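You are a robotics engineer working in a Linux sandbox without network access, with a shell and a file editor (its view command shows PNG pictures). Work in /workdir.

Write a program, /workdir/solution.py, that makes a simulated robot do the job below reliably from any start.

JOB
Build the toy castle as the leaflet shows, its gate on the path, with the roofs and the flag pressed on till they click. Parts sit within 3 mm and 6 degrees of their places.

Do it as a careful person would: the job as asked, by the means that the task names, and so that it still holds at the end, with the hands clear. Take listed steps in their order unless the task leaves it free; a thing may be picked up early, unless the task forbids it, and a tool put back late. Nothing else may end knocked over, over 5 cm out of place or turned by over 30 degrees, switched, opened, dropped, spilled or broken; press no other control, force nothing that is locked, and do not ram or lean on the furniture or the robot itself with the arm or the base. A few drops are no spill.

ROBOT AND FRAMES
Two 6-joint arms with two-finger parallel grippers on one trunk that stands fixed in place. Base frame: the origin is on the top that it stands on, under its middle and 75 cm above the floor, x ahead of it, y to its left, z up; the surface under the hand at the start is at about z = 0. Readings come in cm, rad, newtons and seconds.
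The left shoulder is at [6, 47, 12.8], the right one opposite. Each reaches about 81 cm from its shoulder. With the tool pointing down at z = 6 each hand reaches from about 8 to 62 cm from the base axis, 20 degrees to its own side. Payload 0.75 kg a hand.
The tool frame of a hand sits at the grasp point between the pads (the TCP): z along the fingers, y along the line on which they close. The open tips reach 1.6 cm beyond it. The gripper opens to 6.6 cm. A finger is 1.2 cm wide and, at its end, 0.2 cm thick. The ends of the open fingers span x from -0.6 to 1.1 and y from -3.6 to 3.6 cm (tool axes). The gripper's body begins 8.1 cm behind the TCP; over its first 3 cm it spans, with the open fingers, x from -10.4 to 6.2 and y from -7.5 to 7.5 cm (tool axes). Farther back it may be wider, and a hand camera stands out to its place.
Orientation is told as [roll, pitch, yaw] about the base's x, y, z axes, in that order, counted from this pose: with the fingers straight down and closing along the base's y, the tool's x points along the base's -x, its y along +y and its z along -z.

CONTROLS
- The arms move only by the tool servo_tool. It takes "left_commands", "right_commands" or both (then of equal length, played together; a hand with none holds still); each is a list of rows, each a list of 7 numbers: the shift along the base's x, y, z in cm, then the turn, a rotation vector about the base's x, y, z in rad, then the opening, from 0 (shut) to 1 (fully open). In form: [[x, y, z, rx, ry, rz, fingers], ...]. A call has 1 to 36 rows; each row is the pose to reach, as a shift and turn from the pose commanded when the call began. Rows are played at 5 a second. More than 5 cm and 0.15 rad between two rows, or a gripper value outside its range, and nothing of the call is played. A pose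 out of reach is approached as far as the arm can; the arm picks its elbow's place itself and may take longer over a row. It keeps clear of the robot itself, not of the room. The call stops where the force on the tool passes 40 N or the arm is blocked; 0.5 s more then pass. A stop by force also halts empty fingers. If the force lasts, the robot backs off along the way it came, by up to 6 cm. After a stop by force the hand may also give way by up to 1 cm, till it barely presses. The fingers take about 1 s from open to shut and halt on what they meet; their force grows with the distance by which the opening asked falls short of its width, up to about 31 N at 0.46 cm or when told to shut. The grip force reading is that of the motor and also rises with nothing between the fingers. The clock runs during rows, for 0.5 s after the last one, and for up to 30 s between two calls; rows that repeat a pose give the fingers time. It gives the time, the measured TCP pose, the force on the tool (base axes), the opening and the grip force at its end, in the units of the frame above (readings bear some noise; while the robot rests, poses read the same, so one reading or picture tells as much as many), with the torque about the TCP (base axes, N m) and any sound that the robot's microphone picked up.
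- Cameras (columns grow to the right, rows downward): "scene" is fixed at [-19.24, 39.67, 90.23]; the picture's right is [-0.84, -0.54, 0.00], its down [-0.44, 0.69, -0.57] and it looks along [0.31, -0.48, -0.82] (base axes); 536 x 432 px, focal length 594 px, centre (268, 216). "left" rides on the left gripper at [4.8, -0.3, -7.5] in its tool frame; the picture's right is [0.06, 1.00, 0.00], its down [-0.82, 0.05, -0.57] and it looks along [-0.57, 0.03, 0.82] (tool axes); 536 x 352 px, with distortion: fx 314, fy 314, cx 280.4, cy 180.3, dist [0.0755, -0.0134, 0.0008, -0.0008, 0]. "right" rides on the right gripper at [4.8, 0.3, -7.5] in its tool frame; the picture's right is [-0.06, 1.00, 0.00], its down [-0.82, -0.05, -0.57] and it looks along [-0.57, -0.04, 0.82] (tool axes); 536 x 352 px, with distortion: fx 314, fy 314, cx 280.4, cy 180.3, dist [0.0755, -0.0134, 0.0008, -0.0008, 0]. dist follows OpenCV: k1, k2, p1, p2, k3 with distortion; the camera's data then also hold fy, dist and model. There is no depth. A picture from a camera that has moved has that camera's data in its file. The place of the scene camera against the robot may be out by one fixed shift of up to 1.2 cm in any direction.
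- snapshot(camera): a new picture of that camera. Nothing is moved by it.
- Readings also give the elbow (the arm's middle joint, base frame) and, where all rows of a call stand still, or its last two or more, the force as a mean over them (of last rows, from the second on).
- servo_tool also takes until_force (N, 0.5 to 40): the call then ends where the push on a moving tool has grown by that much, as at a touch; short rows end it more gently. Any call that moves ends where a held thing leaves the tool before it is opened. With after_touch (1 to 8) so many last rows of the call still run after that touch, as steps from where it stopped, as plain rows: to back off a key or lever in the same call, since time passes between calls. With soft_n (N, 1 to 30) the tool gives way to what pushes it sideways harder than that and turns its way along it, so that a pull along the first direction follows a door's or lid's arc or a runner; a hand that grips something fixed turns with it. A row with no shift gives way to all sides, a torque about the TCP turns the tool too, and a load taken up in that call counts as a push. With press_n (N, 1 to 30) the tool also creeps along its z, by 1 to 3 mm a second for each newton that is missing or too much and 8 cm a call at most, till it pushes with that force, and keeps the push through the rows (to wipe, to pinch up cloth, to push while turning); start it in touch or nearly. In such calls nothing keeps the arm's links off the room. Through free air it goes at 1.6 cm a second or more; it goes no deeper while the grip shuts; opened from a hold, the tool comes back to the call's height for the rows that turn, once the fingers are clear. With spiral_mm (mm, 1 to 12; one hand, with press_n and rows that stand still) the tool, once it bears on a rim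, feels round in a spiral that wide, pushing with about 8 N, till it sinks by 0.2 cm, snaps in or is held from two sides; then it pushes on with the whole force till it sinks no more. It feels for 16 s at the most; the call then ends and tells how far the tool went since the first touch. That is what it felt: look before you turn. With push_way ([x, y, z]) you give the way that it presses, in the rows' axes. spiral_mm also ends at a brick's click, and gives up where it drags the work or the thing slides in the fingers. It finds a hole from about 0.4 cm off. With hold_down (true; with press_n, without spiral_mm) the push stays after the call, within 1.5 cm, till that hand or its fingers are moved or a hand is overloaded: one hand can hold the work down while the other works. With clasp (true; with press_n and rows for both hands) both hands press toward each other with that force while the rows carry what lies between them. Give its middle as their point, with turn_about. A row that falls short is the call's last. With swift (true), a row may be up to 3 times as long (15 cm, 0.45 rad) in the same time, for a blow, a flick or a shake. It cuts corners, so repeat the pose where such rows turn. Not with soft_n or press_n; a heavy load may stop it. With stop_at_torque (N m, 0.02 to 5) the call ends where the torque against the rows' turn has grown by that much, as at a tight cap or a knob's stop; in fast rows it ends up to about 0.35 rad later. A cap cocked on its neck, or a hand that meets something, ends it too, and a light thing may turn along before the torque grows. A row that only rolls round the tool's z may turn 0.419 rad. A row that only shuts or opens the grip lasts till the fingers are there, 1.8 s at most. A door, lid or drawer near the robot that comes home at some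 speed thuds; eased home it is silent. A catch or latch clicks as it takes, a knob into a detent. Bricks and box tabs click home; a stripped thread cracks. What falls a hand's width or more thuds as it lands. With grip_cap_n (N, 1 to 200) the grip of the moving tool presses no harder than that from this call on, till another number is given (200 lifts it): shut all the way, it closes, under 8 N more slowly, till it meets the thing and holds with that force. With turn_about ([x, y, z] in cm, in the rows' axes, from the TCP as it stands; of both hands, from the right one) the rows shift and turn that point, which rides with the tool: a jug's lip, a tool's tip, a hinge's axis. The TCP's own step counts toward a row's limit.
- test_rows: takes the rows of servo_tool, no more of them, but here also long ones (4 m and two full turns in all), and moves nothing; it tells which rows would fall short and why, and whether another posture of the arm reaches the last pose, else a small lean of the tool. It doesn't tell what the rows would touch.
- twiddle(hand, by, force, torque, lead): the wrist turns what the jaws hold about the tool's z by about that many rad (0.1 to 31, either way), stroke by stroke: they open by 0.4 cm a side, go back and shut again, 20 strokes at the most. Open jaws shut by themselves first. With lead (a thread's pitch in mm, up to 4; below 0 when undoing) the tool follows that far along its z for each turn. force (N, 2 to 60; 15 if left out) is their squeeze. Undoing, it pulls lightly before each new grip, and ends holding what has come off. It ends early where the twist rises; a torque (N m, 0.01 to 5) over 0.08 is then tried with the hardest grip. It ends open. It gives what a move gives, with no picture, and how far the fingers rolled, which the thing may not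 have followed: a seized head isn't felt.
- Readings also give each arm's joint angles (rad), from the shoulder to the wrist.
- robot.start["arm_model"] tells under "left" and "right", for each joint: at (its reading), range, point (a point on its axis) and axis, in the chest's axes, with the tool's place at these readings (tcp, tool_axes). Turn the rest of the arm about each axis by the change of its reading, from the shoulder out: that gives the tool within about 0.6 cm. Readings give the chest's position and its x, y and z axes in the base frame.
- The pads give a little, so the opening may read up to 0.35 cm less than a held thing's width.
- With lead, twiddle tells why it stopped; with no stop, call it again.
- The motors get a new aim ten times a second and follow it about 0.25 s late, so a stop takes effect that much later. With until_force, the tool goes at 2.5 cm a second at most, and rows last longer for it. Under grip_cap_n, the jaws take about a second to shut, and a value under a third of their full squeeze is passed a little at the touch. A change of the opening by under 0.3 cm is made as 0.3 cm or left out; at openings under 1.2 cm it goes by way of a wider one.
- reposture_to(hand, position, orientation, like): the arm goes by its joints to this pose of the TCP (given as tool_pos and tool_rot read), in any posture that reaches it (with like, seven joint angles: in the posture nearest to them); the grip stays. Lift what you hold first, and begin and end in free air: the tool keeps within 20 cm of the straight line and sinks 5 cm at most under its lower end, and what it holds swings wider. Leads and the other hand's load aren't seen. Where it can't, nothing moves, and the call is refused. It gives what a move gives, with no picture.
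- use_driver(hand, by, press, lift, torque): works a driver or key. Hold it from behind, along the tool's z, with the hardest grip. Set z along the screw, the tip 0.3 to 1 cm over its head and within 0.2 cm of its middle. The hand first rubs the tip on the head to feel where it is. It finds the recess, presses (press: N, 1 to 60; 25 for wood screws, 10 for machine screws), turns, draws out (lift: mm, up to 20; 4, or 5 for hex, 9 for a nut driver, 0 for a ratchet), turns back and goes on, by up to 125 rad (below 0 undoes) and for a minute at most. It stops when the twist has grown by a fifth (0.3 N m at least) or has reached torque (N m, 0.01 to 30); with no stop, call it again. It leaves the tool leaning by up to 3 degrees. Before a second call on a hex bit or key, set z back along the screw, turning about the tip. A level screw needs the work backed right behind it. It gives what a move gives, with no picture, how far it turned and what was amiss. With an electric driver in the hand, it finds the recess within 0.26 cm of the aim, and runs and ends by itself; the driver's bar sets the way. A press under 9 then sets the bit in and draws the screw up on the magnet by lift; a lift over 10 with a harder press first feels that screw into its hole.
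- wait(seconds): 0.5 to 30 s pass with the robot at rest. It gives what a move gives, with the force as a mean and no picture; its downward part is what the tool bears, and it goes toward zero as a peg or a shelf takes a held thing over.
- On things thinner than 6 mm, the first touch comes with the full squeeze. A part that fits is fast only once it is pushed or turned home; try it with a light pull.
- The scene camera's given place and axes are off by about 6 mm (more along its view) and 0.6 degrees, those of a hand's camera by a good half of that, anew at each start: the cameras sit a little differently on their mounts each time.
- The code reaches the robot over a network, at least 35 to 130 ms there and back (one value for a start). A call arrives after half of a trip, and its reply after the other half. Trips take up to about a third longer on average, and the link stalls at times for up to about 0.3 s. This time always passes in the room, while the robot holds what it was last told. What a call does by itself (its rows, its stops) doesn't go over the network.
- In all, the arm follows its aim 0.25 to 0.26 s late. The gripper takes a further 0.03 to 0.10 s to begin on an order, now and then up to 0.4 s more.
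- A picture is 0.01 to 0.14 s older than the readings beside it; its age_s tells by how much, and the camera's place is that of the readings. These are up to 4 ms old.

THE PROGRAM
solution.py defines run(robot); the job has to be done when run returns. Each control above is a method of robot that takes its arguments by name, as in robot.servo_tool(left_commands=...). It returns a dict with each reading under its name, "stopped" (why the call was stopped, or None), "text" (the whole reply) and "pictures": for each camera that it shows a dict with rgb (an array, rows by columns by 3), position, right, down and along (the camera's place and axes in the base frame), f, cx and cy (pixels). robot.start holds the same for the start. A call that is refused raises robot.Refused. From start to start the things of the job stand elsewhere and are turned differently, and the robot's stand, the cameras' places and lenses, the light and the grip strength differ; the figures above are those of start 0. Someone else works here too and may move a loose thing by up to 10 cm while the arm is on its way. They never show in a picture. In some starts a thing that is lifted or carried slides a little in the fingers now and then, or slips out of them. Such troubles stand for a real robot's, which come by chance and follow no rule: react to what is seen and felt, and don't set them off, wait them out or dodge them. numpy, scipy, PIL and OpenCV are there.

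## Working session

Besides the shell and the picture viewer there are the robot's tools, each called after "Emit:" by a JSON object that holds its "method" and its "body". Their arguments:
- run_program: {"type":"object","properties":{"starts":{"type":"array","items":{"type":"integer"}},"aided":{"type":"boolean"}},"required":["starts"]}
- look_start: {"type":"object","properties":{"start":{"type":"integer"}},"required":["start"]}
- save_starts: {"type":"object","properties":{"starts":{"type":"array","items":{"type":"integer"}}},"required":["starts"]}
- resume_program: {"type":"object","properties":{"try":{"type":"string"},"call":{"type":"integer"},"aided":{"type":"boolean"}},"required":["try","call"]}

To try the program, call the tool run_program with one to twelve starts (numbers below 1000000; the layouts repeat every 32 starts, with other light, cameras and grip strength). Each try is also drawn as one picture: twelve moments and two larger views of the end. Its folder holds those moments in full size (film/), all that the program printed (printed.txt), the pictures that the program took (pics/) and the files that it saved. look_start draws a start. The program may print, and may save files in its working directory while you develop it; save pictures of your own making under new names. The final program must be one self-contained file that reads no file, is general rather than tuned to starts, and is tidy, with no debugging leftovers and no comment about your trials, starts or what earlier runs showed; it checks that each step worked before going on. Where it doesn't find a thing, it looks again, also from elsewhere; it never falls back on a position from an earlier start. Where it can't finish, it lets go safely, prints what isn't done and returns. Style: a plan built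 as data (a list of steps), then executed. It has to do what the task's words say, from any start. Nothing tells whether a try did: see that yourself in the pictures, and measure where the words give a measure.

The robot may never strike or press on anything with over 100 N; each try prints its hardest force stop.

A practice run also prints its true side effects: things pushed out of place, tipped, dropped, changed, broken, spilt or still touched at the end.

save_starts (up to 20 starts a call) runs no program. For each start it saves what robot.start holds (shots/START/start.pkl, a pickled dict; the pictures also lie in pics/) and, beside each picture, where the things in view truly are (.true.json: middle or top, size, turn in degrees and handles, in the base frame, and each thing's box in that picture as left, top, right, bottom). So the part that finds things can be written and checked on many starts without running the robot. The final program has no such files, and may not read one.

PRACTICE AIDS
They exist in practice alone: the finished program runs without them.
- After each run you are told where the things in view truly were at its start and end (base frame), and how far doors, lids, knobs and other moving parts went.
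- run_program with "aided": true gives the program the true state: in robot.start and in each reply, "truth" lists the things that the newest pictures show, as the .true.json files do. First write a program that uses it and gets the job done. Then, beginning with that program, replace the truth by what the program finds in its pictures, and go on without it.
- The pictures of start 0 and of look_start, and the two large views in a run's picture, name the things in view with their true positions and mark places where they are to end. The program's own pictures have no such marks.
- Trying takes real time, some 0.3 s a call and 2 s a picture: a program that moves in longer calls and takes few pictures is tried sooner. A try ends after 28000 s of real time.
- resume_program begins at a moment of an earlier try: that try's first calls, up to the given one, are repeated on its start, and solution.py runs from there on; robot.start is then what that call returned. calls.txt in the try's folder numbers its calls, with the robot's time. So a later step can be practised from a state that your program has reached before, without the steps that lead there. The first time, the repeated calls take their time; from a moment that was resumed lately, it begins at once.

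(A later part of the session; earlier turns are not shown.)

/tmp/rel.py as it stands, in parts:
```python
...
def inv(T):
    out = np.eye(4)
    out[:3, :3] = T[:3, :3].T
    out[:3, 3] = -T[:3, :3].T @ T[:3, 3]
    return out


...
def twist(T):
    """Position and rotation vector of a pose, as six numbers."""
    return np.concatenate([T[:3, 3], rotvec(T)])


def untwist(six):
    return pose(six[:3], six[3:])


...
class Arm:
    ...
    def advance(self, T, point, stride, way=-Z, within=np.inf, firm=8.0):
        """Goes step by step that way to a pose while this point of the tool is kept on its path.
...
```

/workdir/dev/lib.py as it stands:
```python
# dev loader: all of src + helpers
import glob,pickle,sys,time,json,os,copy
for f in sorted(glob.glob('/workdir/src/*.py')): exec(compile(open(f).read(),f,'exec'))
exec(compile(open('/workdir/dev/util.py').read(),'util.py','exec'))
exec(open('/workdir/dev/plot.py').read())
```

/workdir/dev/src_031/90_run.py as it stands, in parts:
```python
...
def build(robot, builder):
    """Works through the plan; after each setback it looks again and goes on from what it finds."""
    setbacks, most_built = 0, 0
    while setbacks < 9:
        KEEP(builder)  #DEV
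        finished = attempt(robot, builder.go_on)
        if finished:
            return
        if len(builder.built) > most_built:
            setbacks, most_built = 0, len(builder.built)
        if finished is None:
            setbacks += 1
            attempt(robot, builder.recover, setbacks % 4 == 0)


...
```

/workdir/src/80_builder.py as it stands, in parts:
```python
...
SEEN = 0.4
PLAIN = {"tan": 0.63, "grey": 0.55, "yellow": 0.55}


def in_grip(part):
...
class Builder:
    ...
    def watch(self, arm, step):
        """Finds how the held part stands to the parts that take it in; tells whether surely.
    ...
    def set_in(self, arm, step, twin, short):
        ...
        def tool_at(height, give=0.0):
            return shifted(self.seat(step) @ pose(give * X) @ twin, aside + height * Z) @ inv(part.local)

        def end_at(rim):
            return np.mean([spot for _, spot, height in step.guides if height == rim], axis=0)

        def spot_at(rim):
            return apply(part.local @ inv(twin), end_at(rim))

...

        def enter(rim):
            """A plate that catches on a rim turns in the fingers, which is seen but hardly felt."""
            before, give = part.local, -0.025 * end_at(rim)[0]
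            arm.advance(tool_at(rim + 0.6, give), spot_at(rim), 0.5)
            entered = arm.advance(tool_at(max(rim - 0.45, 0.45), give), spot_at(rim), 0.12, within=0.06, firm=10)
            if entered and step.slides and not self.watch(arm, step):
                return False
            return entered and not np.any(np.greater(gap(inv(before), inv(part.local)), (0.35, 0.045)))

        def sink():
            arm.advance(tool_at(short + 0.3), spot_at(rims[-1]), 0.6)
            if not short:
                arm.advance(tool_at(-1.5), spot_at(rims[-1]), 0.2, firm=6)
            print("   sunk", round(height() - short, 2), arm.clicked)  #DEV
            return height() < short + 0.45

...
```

```bash
cd /workdir && awk '/===== portcullis/{p=1} /===== .* roof/{p=0} p' runs/042_start236/log.txt | grep -E "watch|blocked|gripped|spot|sunk|seated|Setback|put|=====|SAVED|stand" | cut -c1-140 | head -40; cat dev/ld.py; cat dev/util.py | head -80
```

```text
===== portcullis pick right 1.5 [ -0.25   0.     7.6  180.     0.     0.  ]
   [69] t774 spot 0.59 0.63 [ 0.03  0.09  0.04 -0.11 -0.29 -7.76]
   [70] t777 spot 0.4 0.43 [-0.04 -0.25 -0.06 -1.68  0.14 -0.86]
   gripped 0.31 0.3 [-0.02 -0.05 -0.   -0.06 -0.06  0.61] 31.3
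  put 1.5 0.0
   [71] t812 watch [0.62 0.81 0.9 ] [-0.24 -0.27  0.29 -0.56 -0.2   0.57]
   blocked at 5.87
   [74] t840 watch [0.65 0.84 0.88] [ 0.55  0.04  0.02 -0.15 -1.7  -0.34]
   [77] t859 watch [0.61 0.85 0.85] [-0.03 -0.27 -0.08  0.17  0.2   4.01]
   blocked at 5.1
   [80] t872 watch [0.7  0.84 0.91] [-0.17  0.39  0.09  0.33  0.57 -4.51]
   blocked at 5.88
   [83] t896 watch [0.69 0.85 0.92] [ 0.18 -0.04 -0.31 -0.42 -0.91  0.56]
   [86] t918 watch [0.58 0.8  0.81] [ 0.02 -0.3   0.18 -0.03 -0.92  2.68]
   blocked at 4.92
   [89] t928 watch [0.69 0.83 0.89] [-0.08  0.36  0.16  0.3   0.58 -3.12]
   [92] t946 watch [0.64 0.81 0.89] [-0.19 -0.24 -0.05 -0.48  0.43  3.18]
   blocked at 5.08
   [95] t954 watch [0.71 0.83 0.89] [ 0.34  0.28  0.09  0.14 -1.06 -2.68]
   blocked at 5.97
   [98] t972 watch [0.72 0.84 0.86] [-0.14  0.01 -0.07  0.19  0.43  0.04]
   blocked at 5.89
Setback: the portcullis does not go in
  stand base 0.89 [ 0.09 -0.17  0.02 -0.06 -0.01  0.06]
  stand board 0.71 [-2.2   1.39 -0.19 -0.39  0.32 -3.4 ]
SAVED 7 t 998.7 cpu 91 things 14
  put 2.8 1.2
   [101] t1013 watch [0.75 0.81 0.89] [ 0.15 -0.23  0.01 -0.2   0.03  0.27]
   blocked at 5.85
   [104] t1043 watch [0.65 0.81 0.91] [-0.04  0.09 -0.    0.45  0.49 -0.09]
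   blocked at 5.86
   [107] t1060 watch [0.7  0.8  0.86] [-0.01  0.   -0.06 -0.04  0.06 -0.13]
   [110] t1086 watch [0.58 0.78 0.78] [-0.29 -0.13  0.19 -0.25 -0.06  3.51]
   blocked at 5.09
   [113] t1097 watch [0.66 0.83 0.87] [ 0.23  0.07  0.    0.05 -0.28 -3.67]
   [116] t1118 watch [0.62 0.82 0.85] [-0.05 -0.29 -0.16 -0.14 -0.19  2.6 ]
   blocked at 4.98
   [119] t1128 watch [0.73 0.81 0.87] [ 0.05  0.3  -0.17  0.11  0.12 -2.89]
   blocked at 5.7
   [122] t1148 watch [0.69 0.86 0.92] [0.12 0.   0.22 0.29 0.08 0.04]
exec(open('/workdir/dev/lib.py').read()); exec(open('/workdir/dev/exbase.py').read())
import re
def last(run,st,n=None):
    fs=sorted(glob.glob(f'/workdir/runs/{run}_start{st}/s[0-9]*.pkl'),key=lambda f:int(re.findall(r's(\d+)\.pkl',f)[0]))
    return load(None,fs[-1] if n is None else fs[n])
def pic_list(run,st): return sorted((os.path.basename(f)[:-4] for f in glob.glob(f'/workdir/runs/{run}_start{st}/pics/*.png') if 'scene' not in f),key=lambda s:int(s.split('_')[0]))
def view_of(run,st,name,room,width=6.6):
    p=f'/workdir/runs/{run}_start{st}/pics/{name}'; pic=json.load(open(p+'.json')); pic=pic.get('camera',pic) if isinstance(pic.get('camera'),dict) else pic
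    pic['rgb']=cv2.imread(p+'.png')[:,:,::-1].copy(); arm=[a for a in room.arms if a.side in name][0]
    arm.stand(arm.chain.joints(camera_pose(pic)@inv(arm.mount))); arm.width=width
    return View(pic,arm,[])
import pickle,time,sys,os,copy
np.set_printoptions(precision=3,suppress=True,linewidth=200)
def draw(view,things,S=3,crop=None,size=400,allthings=None,pad=8,gamma=1):
    im=cv2.resize(view.rgb,None,fx=S,fy=S,interpolation=cv2.INTER_CUBIC)[:,:,::-1].copy(); U=[]
    if gamma!=1: im=((im/255.)**gamma*255).astype(np.uint8)
    for th in things:
        w=view.visible(th.shape,th.pose,solids_of(allthings or things,th))
        if len(w)<1: continue
        p,uv,n,ol=view.edges(th.shape,th.pose,w); d,st=view.nearest_edge(uv,n,ol,th.shape.colour,.7)
        if crop is not None and th in crop: U.append(uv)
        for u,dd,o in zip(uv,d,st):
            cv2.circle(im,tuple(np.round(((u+.5)*S-.5)*8).astype(int)),9,(255,255,0) if o>.08 and abs(dd)<1 else (255,0,255),-1,cv2.LINE_AA,3)
    if U:
        U=np.vstack(U); c=(U.min(0)+U.max(0))/2*S; r=(np.ptp(U,axis=0).max()/2+pad)*S
        im=cv2.warpAffine(im,np.array([[size/2/r,0,size/2-c[0]*size/2/r],[0,size/2/r,size/2-c[1]*size/2/r]]),(size,size),flags=cv2.INTER_AREA)
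    elif crop is not None: im=np.zeros((size,size,3),np.uint8)
    else: im=cv2.resize(im,None,fx=size/im.shape[1],fy=size/im.shape[1],interpolation=cv2.INTER_AREA)
    return im[::-1,::-1].copy()
def montage(ims,nc,out='/workdir/view/a.png'):
    ims=list(ims)
    while len(ims)%nc: ims.append(ims[0]*0)
    cv2.imwrite(out,np.vstack([np.hstack(ims[i:i+nc]) for i in range(0,len(ims),nc)]))
def truth_pose(t):
    c=t['centre']; T=placed(c[0],c[1],t['foot_top_z'][0],t['yaw']*DEG)
    if t['name']=='castle base': T=T@placed(0,-1.85)
    return T
def six(T): return np.r_[T[:3,3],rotvec(T)/DEG].round(2)

if 'run_path' in __name__:
    _log=open('log.txt','w',buffering=1); _print=print
    def print(*a,**k): _print(*a,**k,file=_log)
```

```bash
cd /workdir && for f in runs/04[12]_start*/log.txt; do [ $f = runs/042_start236/log.txt ] && continue; awk -v F=$(basename $(dirname $f)) '/=====/{name=$2" "$3} /watch/{w=$0} /sunk/{s=$0} /blocked/{print F, name, $0, "|", w, s} /watch/{s=""}' $f; done | sed 's/  */ /g; s/_start//' | cut -c1-170
```

```text
041224 portcullis pick blocked at 4.57 | [69] t820 watch [0.72 0.87 0.87] [ 0.56 -0.03 -0.21 -0.01 -2.68 0.1 ] 
041224 portcullis pick blocked at 5.98 | [75] t848 watch [0.64 0.81 0.73] [ 0.25 -0.29 0.75 -0.84 -1.2 -1.6 ] 
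041225 left wall blocked at 8.69 | [28] t477 watch [0.9 0.91 0.92] [-0.71 0.01 0.02 -0.25 2.96 -0.55] 
041225 right wall blocked at 6.69 | [50] t618 watch [0.9 0.87 0.89] [-0.48 -0.13 -0.01 -0.72 3.61 0.28] 
041225 gate pick blocked at 6.29 | [69] t758 watch [0.89 0.86 0.9 ] [ 1.83 0.01 0.38 -0.8 -11.18 -0.18] 
041225 gate pick blocked at 6.5 | [78] t799 watch [0.89 0.83 0.86] [ 1.34 -0.03 0.23 -0.11 -7.72 -0.91] 
041226 right tower blocked at 0.59 | [16] t328 watch [0.84 0.92 0.92] [ 0.1 0.15 -0.01 0.87 -0.39 0.56] 
041226 right wall blocked at 8.25 | [42] t520 watch [0.81 0.9 0.92] [ 1.27 0.29 0.16 1.04 -6.78 0.34] 
041227 portcullis pick blocked at 5.11 | [62] t720 watch [0.68 0.79 0.84] [ 0.33 -0.4 -0.2 -1.71 -1.72 1.24] 
041228 portcullis pick blocked at 5.8 | [59] t698 watch [0.78 0.86 0.92] [ 0.39 0.05 -0.02 0.28 -1. 0.66] 
041231 portcullis pick blocked at 5.4 | [62] t776 watch [0.73 0.87 0.87] [ 0.17 -0.04 0.45 0.18 -0.28 -0.17] 
041231 portcullis pick blocked at 2.28 | [68] t808 watch [0.59 0.85 0.86] [ 0.12 -0.07 -0.05 -0.3 -0.21 0.35] sunk 1.08 False
041232 right roof blocked at 0.53 | [76] t836 watch [0.64 0.8 0.71] [ 0.02 -0. 0.03 0.58 -0.42 -0.62] 
041233 right wall blocked at 6.48 | [46] t622 watch [0.83 0.82 0.88] [-0.99 -0.38 0.03 -1.23 6.43 -0.88] 
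041234 right wall blocked at 8.78 | [39] t571 watch [0.84 0.86 0.88] [ 0.87 -0.03 0.03 0.44 -4.13 -0.8 ] 
041234 right wall blocked at 6.33 | [48] t624 watch [0.91 0.81 0.83] [-0.83 -0.07 0.09 0.22 5.4 -0.56] 
041234 right wall blocked at 8.68 | [54] t653 watch [0.77 0.86 0.87] [ 1.19 0.48 0.29 1.63 -6.41 -0.05] 
041234 portcullis pick blocked at 6.22 | [86] t889 watch [0.68 0.78 0.81] [ 0.14 -0.1 0.72 0.26 -0.12 0.31] 
041234 portcullis pick blocked at 5.58 | [92] t912 watch [0.73 0.8 0.85] [-0.04 -0.09 0.29 -0.09 -0.43 2.44] 
041234 portcullis pick blocked at 5.83 | [98] t938 watch [0.62 0.8 0.85] [ 0.02 -0.13 0.6 -0.14 -0.26 1.11] 
042237 right roof blocked at 0.65 | [76] t831 watch [0.62 0.82 0.86] [ 0.08 0.02 0.02 -0.21 -0.66 -0.32] sunk 0.65 False
042238 left roof blocked at 0.61 | [69] t751 watch [0.73 0.86 0.81] [ 0.04 -0.06 -0.04 0.38 -0.17 0.43] 
042240 right wall blocked at 8.15 | [26] t421 watch [0.76 0.87 0.86] [ 1.29 -0.46 0.01 -1.53 -6.85 -0.97] 
042240 right wall blocked at 6.89 | [35] t465 watch [0.81 0.83 0.9 ] [-0.56 -0.19 0.18 0.28 5.86 -0.11] 
042240 right wall blocked at 6.99 | [44] t510 watch [0.76 0.8 0.8 ] [-0.91 -0.08 0.21 -0.56 7.18 0.18] 
042240 flag pick blocked at 0.78 | [110] t1100 watch [0.64 0.74 0.76] [-0.2 -0.09 -0.25 -0.23 1.75 -0.29] 
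042241 portcullis pick blocked at 5.04 | [78] t866 watch [0.7 0.82 0.89] [-0.1 -0.18 -0.12 -0.2 -0.12 3.04] 
042241 red roof blocked at 0.57 | [104] t1115 watch [0.76 0.75 0.83] [-0.09 0.21 0.03 -0.2 0.49 -1.64] sunk 0.57 False
042242 right wall blocked at 8.59 | [39] t556 watch [0.83 0.86 0.88] [ 1.19 -0.02 0.06 -0.11 -5.66 -0.22] 
042242 portcullis pick blocked at 5.05 | [68] t772 watch [0.69 0.77 0.82] [ 0. -0.23 -0.09 0.35 -0.02 3.52] 
042242 portcullis pick blocked at 5.89 | [71] t780 watch [0.74 0.78 0.89] [ 0. 0.21 0.13 -0.52 -0.04 -3.93] 
042242 portcullis pick blocked at 5.94 | [74] t810 watch [0.66 0.78 0.88] [ 0.19 -0.03 0.06 0.12 -0.66 -0.13] 
042243 right tower blocked at 0.84 | [16] t397 watch [0.82 0.81 0.81] [ 0.04 0.07 -0.06 0.35 -0.5 0.9 ] sunk 0.84 False
042243 right tower blocked at 0.75 | [19] t421 watch [0.79 0.77 0.77] [-0.03 0.06 -0.09 0.31 -0.39 -0.16] 
042243 left wall blocked at 8.72 | [32] t543 watch [0.84 0.92 0.94] [-0.62 -0.23 0.11 -1.53 3.28 -1.17] 
042243 right wall blocked at 8.44 | [51] t676 watch [0.85 0.87 0.92] [ 1.15 0.14 0.18 0.68 -5.21 -0.17] 
042243 right wall blocked at 5.68 | [60] t717 watch [0.81 0.86 0.88] [ 0.82 -0.1 0.06 -0.3 -5.85 0.11] 
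042245 left wall blocked at 8.42 | [26] t405 watch [0.86 0.9 0.93] [-1.68 0.13 0.14 0.1 7.71 -1.15] 
042245 left wall blocked at 6.83 | [38] t464 watch [0.88 0.87 0.89] [ 0.67 -0.14 0.09 -1.22 -3.6 -0.24] 
042246 left tower blocked at 0.68 | [9] t282 watch [0.87 0.87 0.87] [-0.13 -0.15 -0.16 -0.6 0.64 0.11] 
042246 right wall blocked at 8.85 | [42] t536 watch [0.79 0.85 0.84] [ 1.34 0.12 0.15 -0.2 -6.12 0.13] 
042247 portcullis pick blocked at 0.51 | [65] t676 watch [0.73 0.83 0.89] [-0.02 0.02 0.06 -0.03 0.02 -0.1 ] sunk 0.51 False
```

```bash
cd /workdir && python3 - <<'E'
import re
p='src/80_builder.py'; s=open(p).read()
old=s[s.index('        def enter(rim):'):s.index('        def sink():')]
new='''        def enter(rim):
            """A plate that catches on a rim slides or turns in the fingers, which is seen but hardly felt."""
            before, give = part.local, -0.025 * end_at(rim)[0]
            arm.advance(tool_at(rim + 0.6, give), spot_at(rim), 0.5)
            entered = arm.advance(tool_at(max(rim - 0.45, 0.45), give), spot_at(rim), 0.12, within=0.06, firm=10)
            if not (entered and step.slides):
                return entered
            seen = self.watch(arm, step)
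            slip = twist(part.local @ inv(before)) * ALONG_PADS
            part.local = untwist(slip) @ before
            return seen and np.linalg.norm(slip[:3]) < 0.35 and np.linalg.norm(slip[3:]) < 0.045

'''
s=s.replace(old,new)
s=s.replace('''PLAIN = {"tan": 0.63, "grey": 0.55, "yellow": 0.55}
''','''PLAIN = {"tan": 0.63, "grey": 0.55, "yellow": 0.55}
ALONG_PADS = np.array([1, 0, 1, 0, 1, 0])  # the ways in which a held part can slide and turn
''')
open(p,'w').write(s)
p='src/90_run.py'; s=open(p).read()
s=s.replace('while setbacks < 9','while setbacks < 11').replace('setbacks % 4 == 0','setbacks % 3 == 0')
open(p,'w').write(s)
E
cat src/75*
```

```text
# ---------------------------------------------------------------- choosing hands and grips

SKEWS = sorted((abs(yaw) / 10 + abs(tilt) / 6.5, yaw * DEG, tilt * DEG)
               for yaw in (0, -11, 11, -22, 22, -40, 40) for tilt in (0, -8, 8, -16, 16, -25, 25))
SLOT_SKEWS = [(abs(yaw) / 2, yaw * DEG, 0.0) for yaw in (0, -4, 4, -8, 8, -12, 12)]
HANDOVER_COST = 3.0
BACK = 4.5


def ease(room, arm, stages, widths, obstacles):
    """What it costs to take the bare hand through these stages of poses; infinite where it cannot go."""
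    stages = np.array(stages)
    q = arm.joints(stages)
    spare = arm.chain.room(q).min(axis=0)
    good = (spare > 0.025) & (stages[0, :, 2, 2] < -0.1) & (np.ptp(q, axis=0).max(axis=1) < 1.2)
    free = np.where(good, 0.6, -1.0)
    for one in q:
        if good.any():
            free[good] = np.minimum(free[good], room.clear(arm, one[good], obstacles, 0.6, widths[good]))
            good = free > 0.03
    lean = np.arccos(np.clip(-stages[0, :, 2, 2], -1, 1))
    cramped = 4 * np.maximum(0.2 - spare, 0) + 3 * np.maximum(1.0 - q[..., 2].min(axis=0), 0)
    return np.where(good, lean ** 2 + cramped + 1.5 * (0.6 - free), np.inf)


def picks(room, arm, part, squarely=False):
    """For each grip, what it costs to pick the part up so, and the tool's pose in the part's frame.

    Where the hand cannot stand square to a free part it stands askew; to a part in the board, only a little.
    """
    grips, obstacles = part.kind.grips, room.obstacles(arm, [part], alone=True)
    costs, chosen = np.full(len(grips.tools), np.inf), grips.tools.copy()
    up, skews = part.pose[2, :3], SKEWS if part.parent is None else SLOT_SKEWS
    for extra, yaw, tilt in skews[:1] if squarely or part.parent is room.base else skews:
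        which = np.flatnonzero(costs > extra + grips.costs + 1)
        if extra > costs.min() + 5 or abs(yaw) > part.kind.play or not len(which):
            continue
        tools = grips.tools[which]
        spots = tools[:, :3, 3] + (tools[:, :3, :3] @ grips.spots[which, :, None])[..., 0]
        askew = np.tile(np.eye(4), (len(which), 1, 1))
        askew[:, :3, :3] = Rotation.from_rotvec(yaw * up + tilt * unit(cross(tools[:, :3, 1], up))).as_matrix()
        tools = shifted(askew @ shifted(tools, -spots), spots)
        there, spans = part.pose @ tools, grips.span(which, np.hypot(yaw, tilt))
        cost = extra + grips.costs[which] + 3 * (extra > 0) * ~grips.squaring[which] + ease(
            room, arm, [there, backed(there, BACK / 2), backed(there, BACK), shifted(there, 3 * Z)], spans, obstacles)
        better = cost < costs[which]
        if better.any():
            better[better] = clearance(hand_clouds(tools[better], spans[better]), [(part.shape.bulk, np.eye(4))], 0.3) > 0.25
        costs[which[better]], chosen[which[better]] = cost[better], tools[better]
    return costs, chosen


def easiest_pick(room, part):
    """The cost, the arm, the grip's number and the tool's pose of the easiest way to pick a part up."""
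    arm, costs, tools = min(((arm, *picks(room, arm, part)) for arm in room.arms), key=lambda some: some[1].min())
    return costs.min(), arm, costs.argmin(), tools[costs.argmin()]


def puts(room, arm, part, step, seat, tools, widths):
    """For each of these grips, what it costs to set the part in so, in which turn, and how high it is let go."""
    obstacles = room.obstacles(arm, [part], alone=True)
    top = max(height for _, _, height in step.guides) + 1.5
    costs, ways = np.full(len(tools), np.inf), [None] * len(tools)
    for short, twin in itertools.product((0.0, 1.2, 2.5, 4.0) if step.slides else (0.0,), part.kind.twins):
        which = np.flatnonzero(costs > 1.5 * short + 1)
        there = shifted(seat @ twin, short * Z) @ tools[which]
        stages = [there, backed(there, BACK / 2), backed(there, BACK)]
        stages += [shifted(there, (top - short) * share * Z) for share in (0.3, 0.6, 1.0)]
        cost = 1.5 * short + (short > 0) + 2 * ease(room, arm, stages, np.minimum(widths[which] + 1.2, WIDEST), obstacles)
        for k in np.flatnonzero(cost < costs[which]):
            costs[which[k]], ways[which[k]] = cost[k], (twin, short)
    return costs, ways


def hands_apart(grip, width, grips, which):
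    """How far a second hand at these grips stays from one that holds the part, as the one comes and the other goes."""
    tools, apart = grips.tools[which], np.zeros(len(which))
    good = tools[:, :3, 2] @ grip[:3, 2] < 0.7
    apart[good] = 1.0
    for coming, going in ((0, 0), (2, 0), (BACK, 0), (0, 2), (0, BACK)):
        if good.any():
            giver = [(solid, backed(grip, going) @ T) for solid, T in gripper(min(width + 1.2, WIDEST))]
            giver += [(solid, grip @ T) for solid, T in gripper(width)[:2]]
            movers = hand_clouds(backed(tools[good], coming), grips.span(which[good]) - 0.5)
            apart[good] = np.minimum(apart[good], clearance(movers, giver, 1.0))
            good = apart > 0.3
    return apart


def meeting(room, giver, grip, other_grip, part):
    """A pose of the part in the air at which both hands have their grips, or None."""
    taker, count = room.other(giver), 6000
    poses = np.tile(np.eye(4), (count, 1, 1))
    poses[:, :3, :3] = Rotation.from_quat(room.random.normal(size=(count, 4))).as_matrix()
    poses[:, :3, 3] = room.random.uniform((16, -22, 12), (40, 22, 28), (count, 3))
    costs, joints = 0.03 * poses[:, 2, 3], []
    for arm, tool, back in ((giver, grip, BACK), (taker, other_grip, 2 * BACK)):
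        q = arm.joints(np.array([poses @ tool, poses @ backed(tool, back)]))
        spare = np.where(np.ptp(q, axis=0).max(axis=1) < 1.0, arm.chain.room(q).min(axis=0), -1.0)
        costs += np.where(spare > 0.06, 4 * np.maximum(0.3 - spare, 0) + 0.3 * np.abs(q[0, :, 3]), np.inf)
        joints.append(q)
    costs += 0.05 * np.maximum(16 - np.linalg.norm(poses[:, :2, 3] - room.base.pose[:2, 3], axis=1), 0)
    around_them = room.obstacles(giver, [part], alone=True)
    for k in np.argsort(costs)[:min(25, np.isfinite(costs).sum())]:
        links = giver.solids(joints[0][0, k])[:3]
        if (clearance([(part.shape.cloud, poses[k:k + 1])], around_them, 3.0)[0] >= 3.0
                and room.clear(giver, joints[0][:, k], around_them, 3.0, WIDEST).min() >= 3.0
                and room.clear(taker, joints[1][:, k], around_them + links, 3.0, WIDEST).min() >= 3.0):
            return poses[k]
    return None


def handover(room, giver, part, grip, width, wanted):
    """The cheapest way to pass the part on: its cost, the other hand's grip and where they meet.

    wanted tells what each grip of the other hand is going to cost from then on.
    """
    grips, which = part.kind.grips, np.flatnonzero(np.isfinite(wanted))
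    apart = hands_apart(grip, width, grips, which)
    costs = np.where(apart > 0.3, HANDOVER_COST + wanted[which] + 2 * (1 - apart), np.inf)
    for k in np.argsort(costs)[:min(6, np.isfinite(costs).sum())]:
        T = meeting(room, giver, grip, grips.tools[which[k]], part)
        if T is not None:
            return costs[k], which[k], T
    return np.inf, None, None


def resting_places(room, arm, part, tip):
    """Poses on free spots of the table in which the hand can leave the part that it holds, with their costs.

    They are tipped by this angle from the poses in which the part comes to rest.
    """
    kind, obstacles, count = part.kind, room.obstacles(arm, alone=True), 6000
    points = room.floor(2.0)
    points = room.random.choice(points[room.usable_floor(points) & (np.hypot(points[..., 0] - 28, points[..., 1] / 2) < 22)], count)
    rests = [(way, some[0] @ A @ B) for way, some in enumerate(kind.rests) for A in kind.alike for B in kind.twins
             if abs(apply(some[0] @ A @ B, kind.shape.solid.corners)[:, 2].min()) < 0.05 and (way or A[2, 2] > 0)]
    drawn = room.random.integers(len(rests), size=count)
    first, second = spin("z", room.random.uniform(-PI, PI, 2 * count)).reshape(2, count, 4, 4)
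    poses = second @ pose(turn=tip * X) @ first @ np.array([T for _, T in rests])[drawn]
    lowest = (poses[:, 2, :3] @ kind.shape.solid.corners.T).min(axis=1) + poses[:, 2, 3]
    poses = shifted(poses, points - np.outer(lowest, Z))
    tools = poses @ inv(part.local)
    which = np.flatnonzero((arm.chain.room(arm.joints(tools)) > 0.1) & (tools[:, 2, 2] < -0.1))
    if len(which):
        which = which[clearance([(kind.shape.cloud, poses[which])], obstacles[1:], 3.5) >= 3.5][:300]
    if not len(which):
        return []
    stages = [shifted(tools[which], 0.3 * Z), backed(tools[which], BACK), shifted(tools[which], 3 * Z)]
    costs = 2 * ease(room, arm, stages, np.full(len(which), min(arm.width + 1.3, WIDEST)), obstacles)
    costs += 2.0 * np.array([way for way, _ in rests])[drawn[which]] + 0.04 * np.abs(points[which, 1])
    return [(costs[k], poses[which[k]]) for k in np.argsort(costs)[:np.isfinite(costs).sum()]]


def nudges(room, arm, part):
    """Ways to push a part aside with the shut fingertips: the cost, the tool's first pose and its way from there."""
    obstacles, own, found = room.obstacles(arm, [part], alone=True), [(part.shape.bulk, part.pose)], []
    angles = room.random.uniform((-PI, 0, -PI), (PI, 0.85, PI), (800, 3))
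    tools = np.array([tilted(*some) for some in angles])
    heights = max(apply(part.pose, part.shape.solid.corners)[:, 2].min(), 0) + 0.15 + 0.55 * np.sin(angles[:, 1])
    tools = shifted(tools, np.outer(heights, Z) - tools[:, :3, :3] @ FINGERTIP)
    for way, length in itertools.product(ring(1, 0, 12), (5, 9)):
        moved = np.array([shifted(part.pose, 0.3 * Z + by * way) for by in range(length + 1)])
        free = clearance([(part.shape.cloud, moved)], obstacles, 0.2)
        if free.min() > free[0] - 0.15:
            line = apply(part.pose, part.shape.body).mean(axis=0) - np.outer(np.arange(9, 0, -0.2), way)
            starts = shifted(tools, line[np.argmax(part.shape.bulk.distance(apply(inv(part.pose), line)) < 1.8)] * (1, 1, 0))
            stages = [shifted(starts, share * (length + 1) * way) for share in (0, 0.33, 0.66, 1)]
            costs = ease(room, arm, stages + [backed(starts, BACK), backed(stages[-1], BACK)], np.zeros(len(starts)), obstacles)
            for k in np.argsort(costs)[:np.isfinite(costs).sum()]:
                if clearance(hand_clouds(np.array([backed(starts[k], by) for by in (0, 2, BACK)]), 0.0), own, 0.3).min() >= 0.3:
                    found.append((costs[k] + length / 10, starts[k], (length + 1) * way))
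                    break
    return found


class Choice:
    """Knows for one part which grips of which hand lead to its seat, at once or by way of the other hand."""

    def __init__(self, room, part, step, seat):
        self.room, self.part, self.grips = room, part, part.kind.grips
        self.direct = {arm: self.grips.costs + puts(room, arm, part, step, seat, self.grips.tools, self.grips.widths)[0]
                       for arm in room.arms}

    @cached_property
    def roundabout(self):
        """What each grip costs if the part is passed on once more from it."""
        everyone, costs = np.arange(len(self.grips.tools)), {}
        for arm in self.room.arms:
            then = self.direct[self.room.other(arm)]
            costs[arm] = np.full(len(everyone), np.inf)
            for k in np.argsort(then)[:min(5, np.isfinite(then).sum())]:
                apart = hands_apart(self.grips.tools[k], self.grips.widths[k], self.grips, everyone)
                cost = then[k] + HANDOVER_COST + self.grips.costs + 2 * (1 - apart)
                costs[arm] = np.minimum(costs[arm], np.where(apart > 0.5, cost, np.inf))
        return costs

    def pass_on(self, arm, grip, width, twice):
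        wanted = self.roundabout if twice else self.direct
        return handover(self.room, arm, self.part, grip, width, wanted[self.room.other(arm)])

    def outlook(self, T):
        """Roughly what it would cost to take the part to its seat if it rested at this pose."""
        room, trial = self.room, Thing(self.part.kind, T)
        then = [np.minimum(self.direct[arm], self.roundabout[arm]).clip(0, 20) for arm in room.arms]
        with room.supposing(room.but(self.part)):
            return min(np.min(np.add([picks(room, arm, trial, True)[0] for arm in room.arms], then)), 30)

    def pick(self, shunned=()):
        """The best start: its cost, the arm, the grip's number and the tool's pose in the part's frame."""
        starts, best = [], (np.inf, None, None, None)
        for arm in self.room.arms:
            costs, tools = picks(self.room, arm, self.part)
            starts += [(costs[k] + 1.5 * shunned.count((arm, k)), arm, k, tools[k]) for k in np.flatnonzero(np.isfinite(costs))]
        starts.sort(key=lambda start: start[0])
        for cost, arm, k, tool in starts:
            best = min(best, (cost + self.direct[arm][k], arm, k, tool), key=lambda start: start[0])
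        for twice in (False, True):
            if starts and starts[0][0] + (1 + twice) * (HANDOVER_COST + 0.5) < best[0]:
                likely = [] if twice else sorted(starts, key=lambda start: start[0] + self.roundabout[start[1]][start[2]])
                for cost, arm, k, tool in likely[:8] + starts[:8]:
                    if cost + (1 + twice) * (HANDOVER_COST + 0.5) < best[0]:
                        cost += self.pass_on(arm, self.grips.tools[k], self.grips.widths[k], twice)[0]
                        best = min(best, (cost, arm, k, tool), key=lambda start: start[0])
        if best[0] == np.inf and starts and any(np.isfinite(costs).any() for costs in self.direct.values()):
            return (starts[0][0] + 10 * HANDOVER_COST, *starts[0][1:])
        return best
```

```bash
cd /workdir && grep -n '.\{121,\}' src/*.py | grep -v '#DEV' | cut -d: -f1,2 | tr '\n' ' '
```

```text
src/20_shapes.py:76 src/20_shapes.py:109 src/20_shapes.py:143 src/35_body.py:22 src/35_body.py:23 src/40_arm.py:69 src/40_arm.py:161 src/40_arm.py:164 src/50_view.py:88 src/50_view.py:160 src/50_view.py:178 src/50_view.py:225 src/55_calibration.py:25 src/55_calibration.py:33 src/60_room.py:35 src/60_room.py:40 src/60_room.py:46 src/60_room.py:89 src/60_room.py:172 src/60_room.py:220 src/65_parts.py:35 src/65_parts.py:76 src/65_parts.py:91 src/75_choice.py:50 src/75_choice.py:71 src/75_choice.py:137 src/75_choice.py:169 src/75_choice.py:171 src/75_choice.py:173 src/75_choice.py:216 src/75_choice.py:222 src/78_finder.py:81 src/78_finder.py:131 src/78_finder.py:132 src/78_finder.py:156 src/78_finder.py:191 src/78_finder.py:234 src/78_finder.py:246 src/78_finder.py:289 src/78_finder.py:338 src/78_finder.py:355 src/80_builder.py:36 src/80_builder.py:71 src/80_builder.py:83 src/80_builder.py:227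 src/80_builder.py:310 src/80_builder.py:339 src/80_builder.py:440 src/80_builder.py:451 
```

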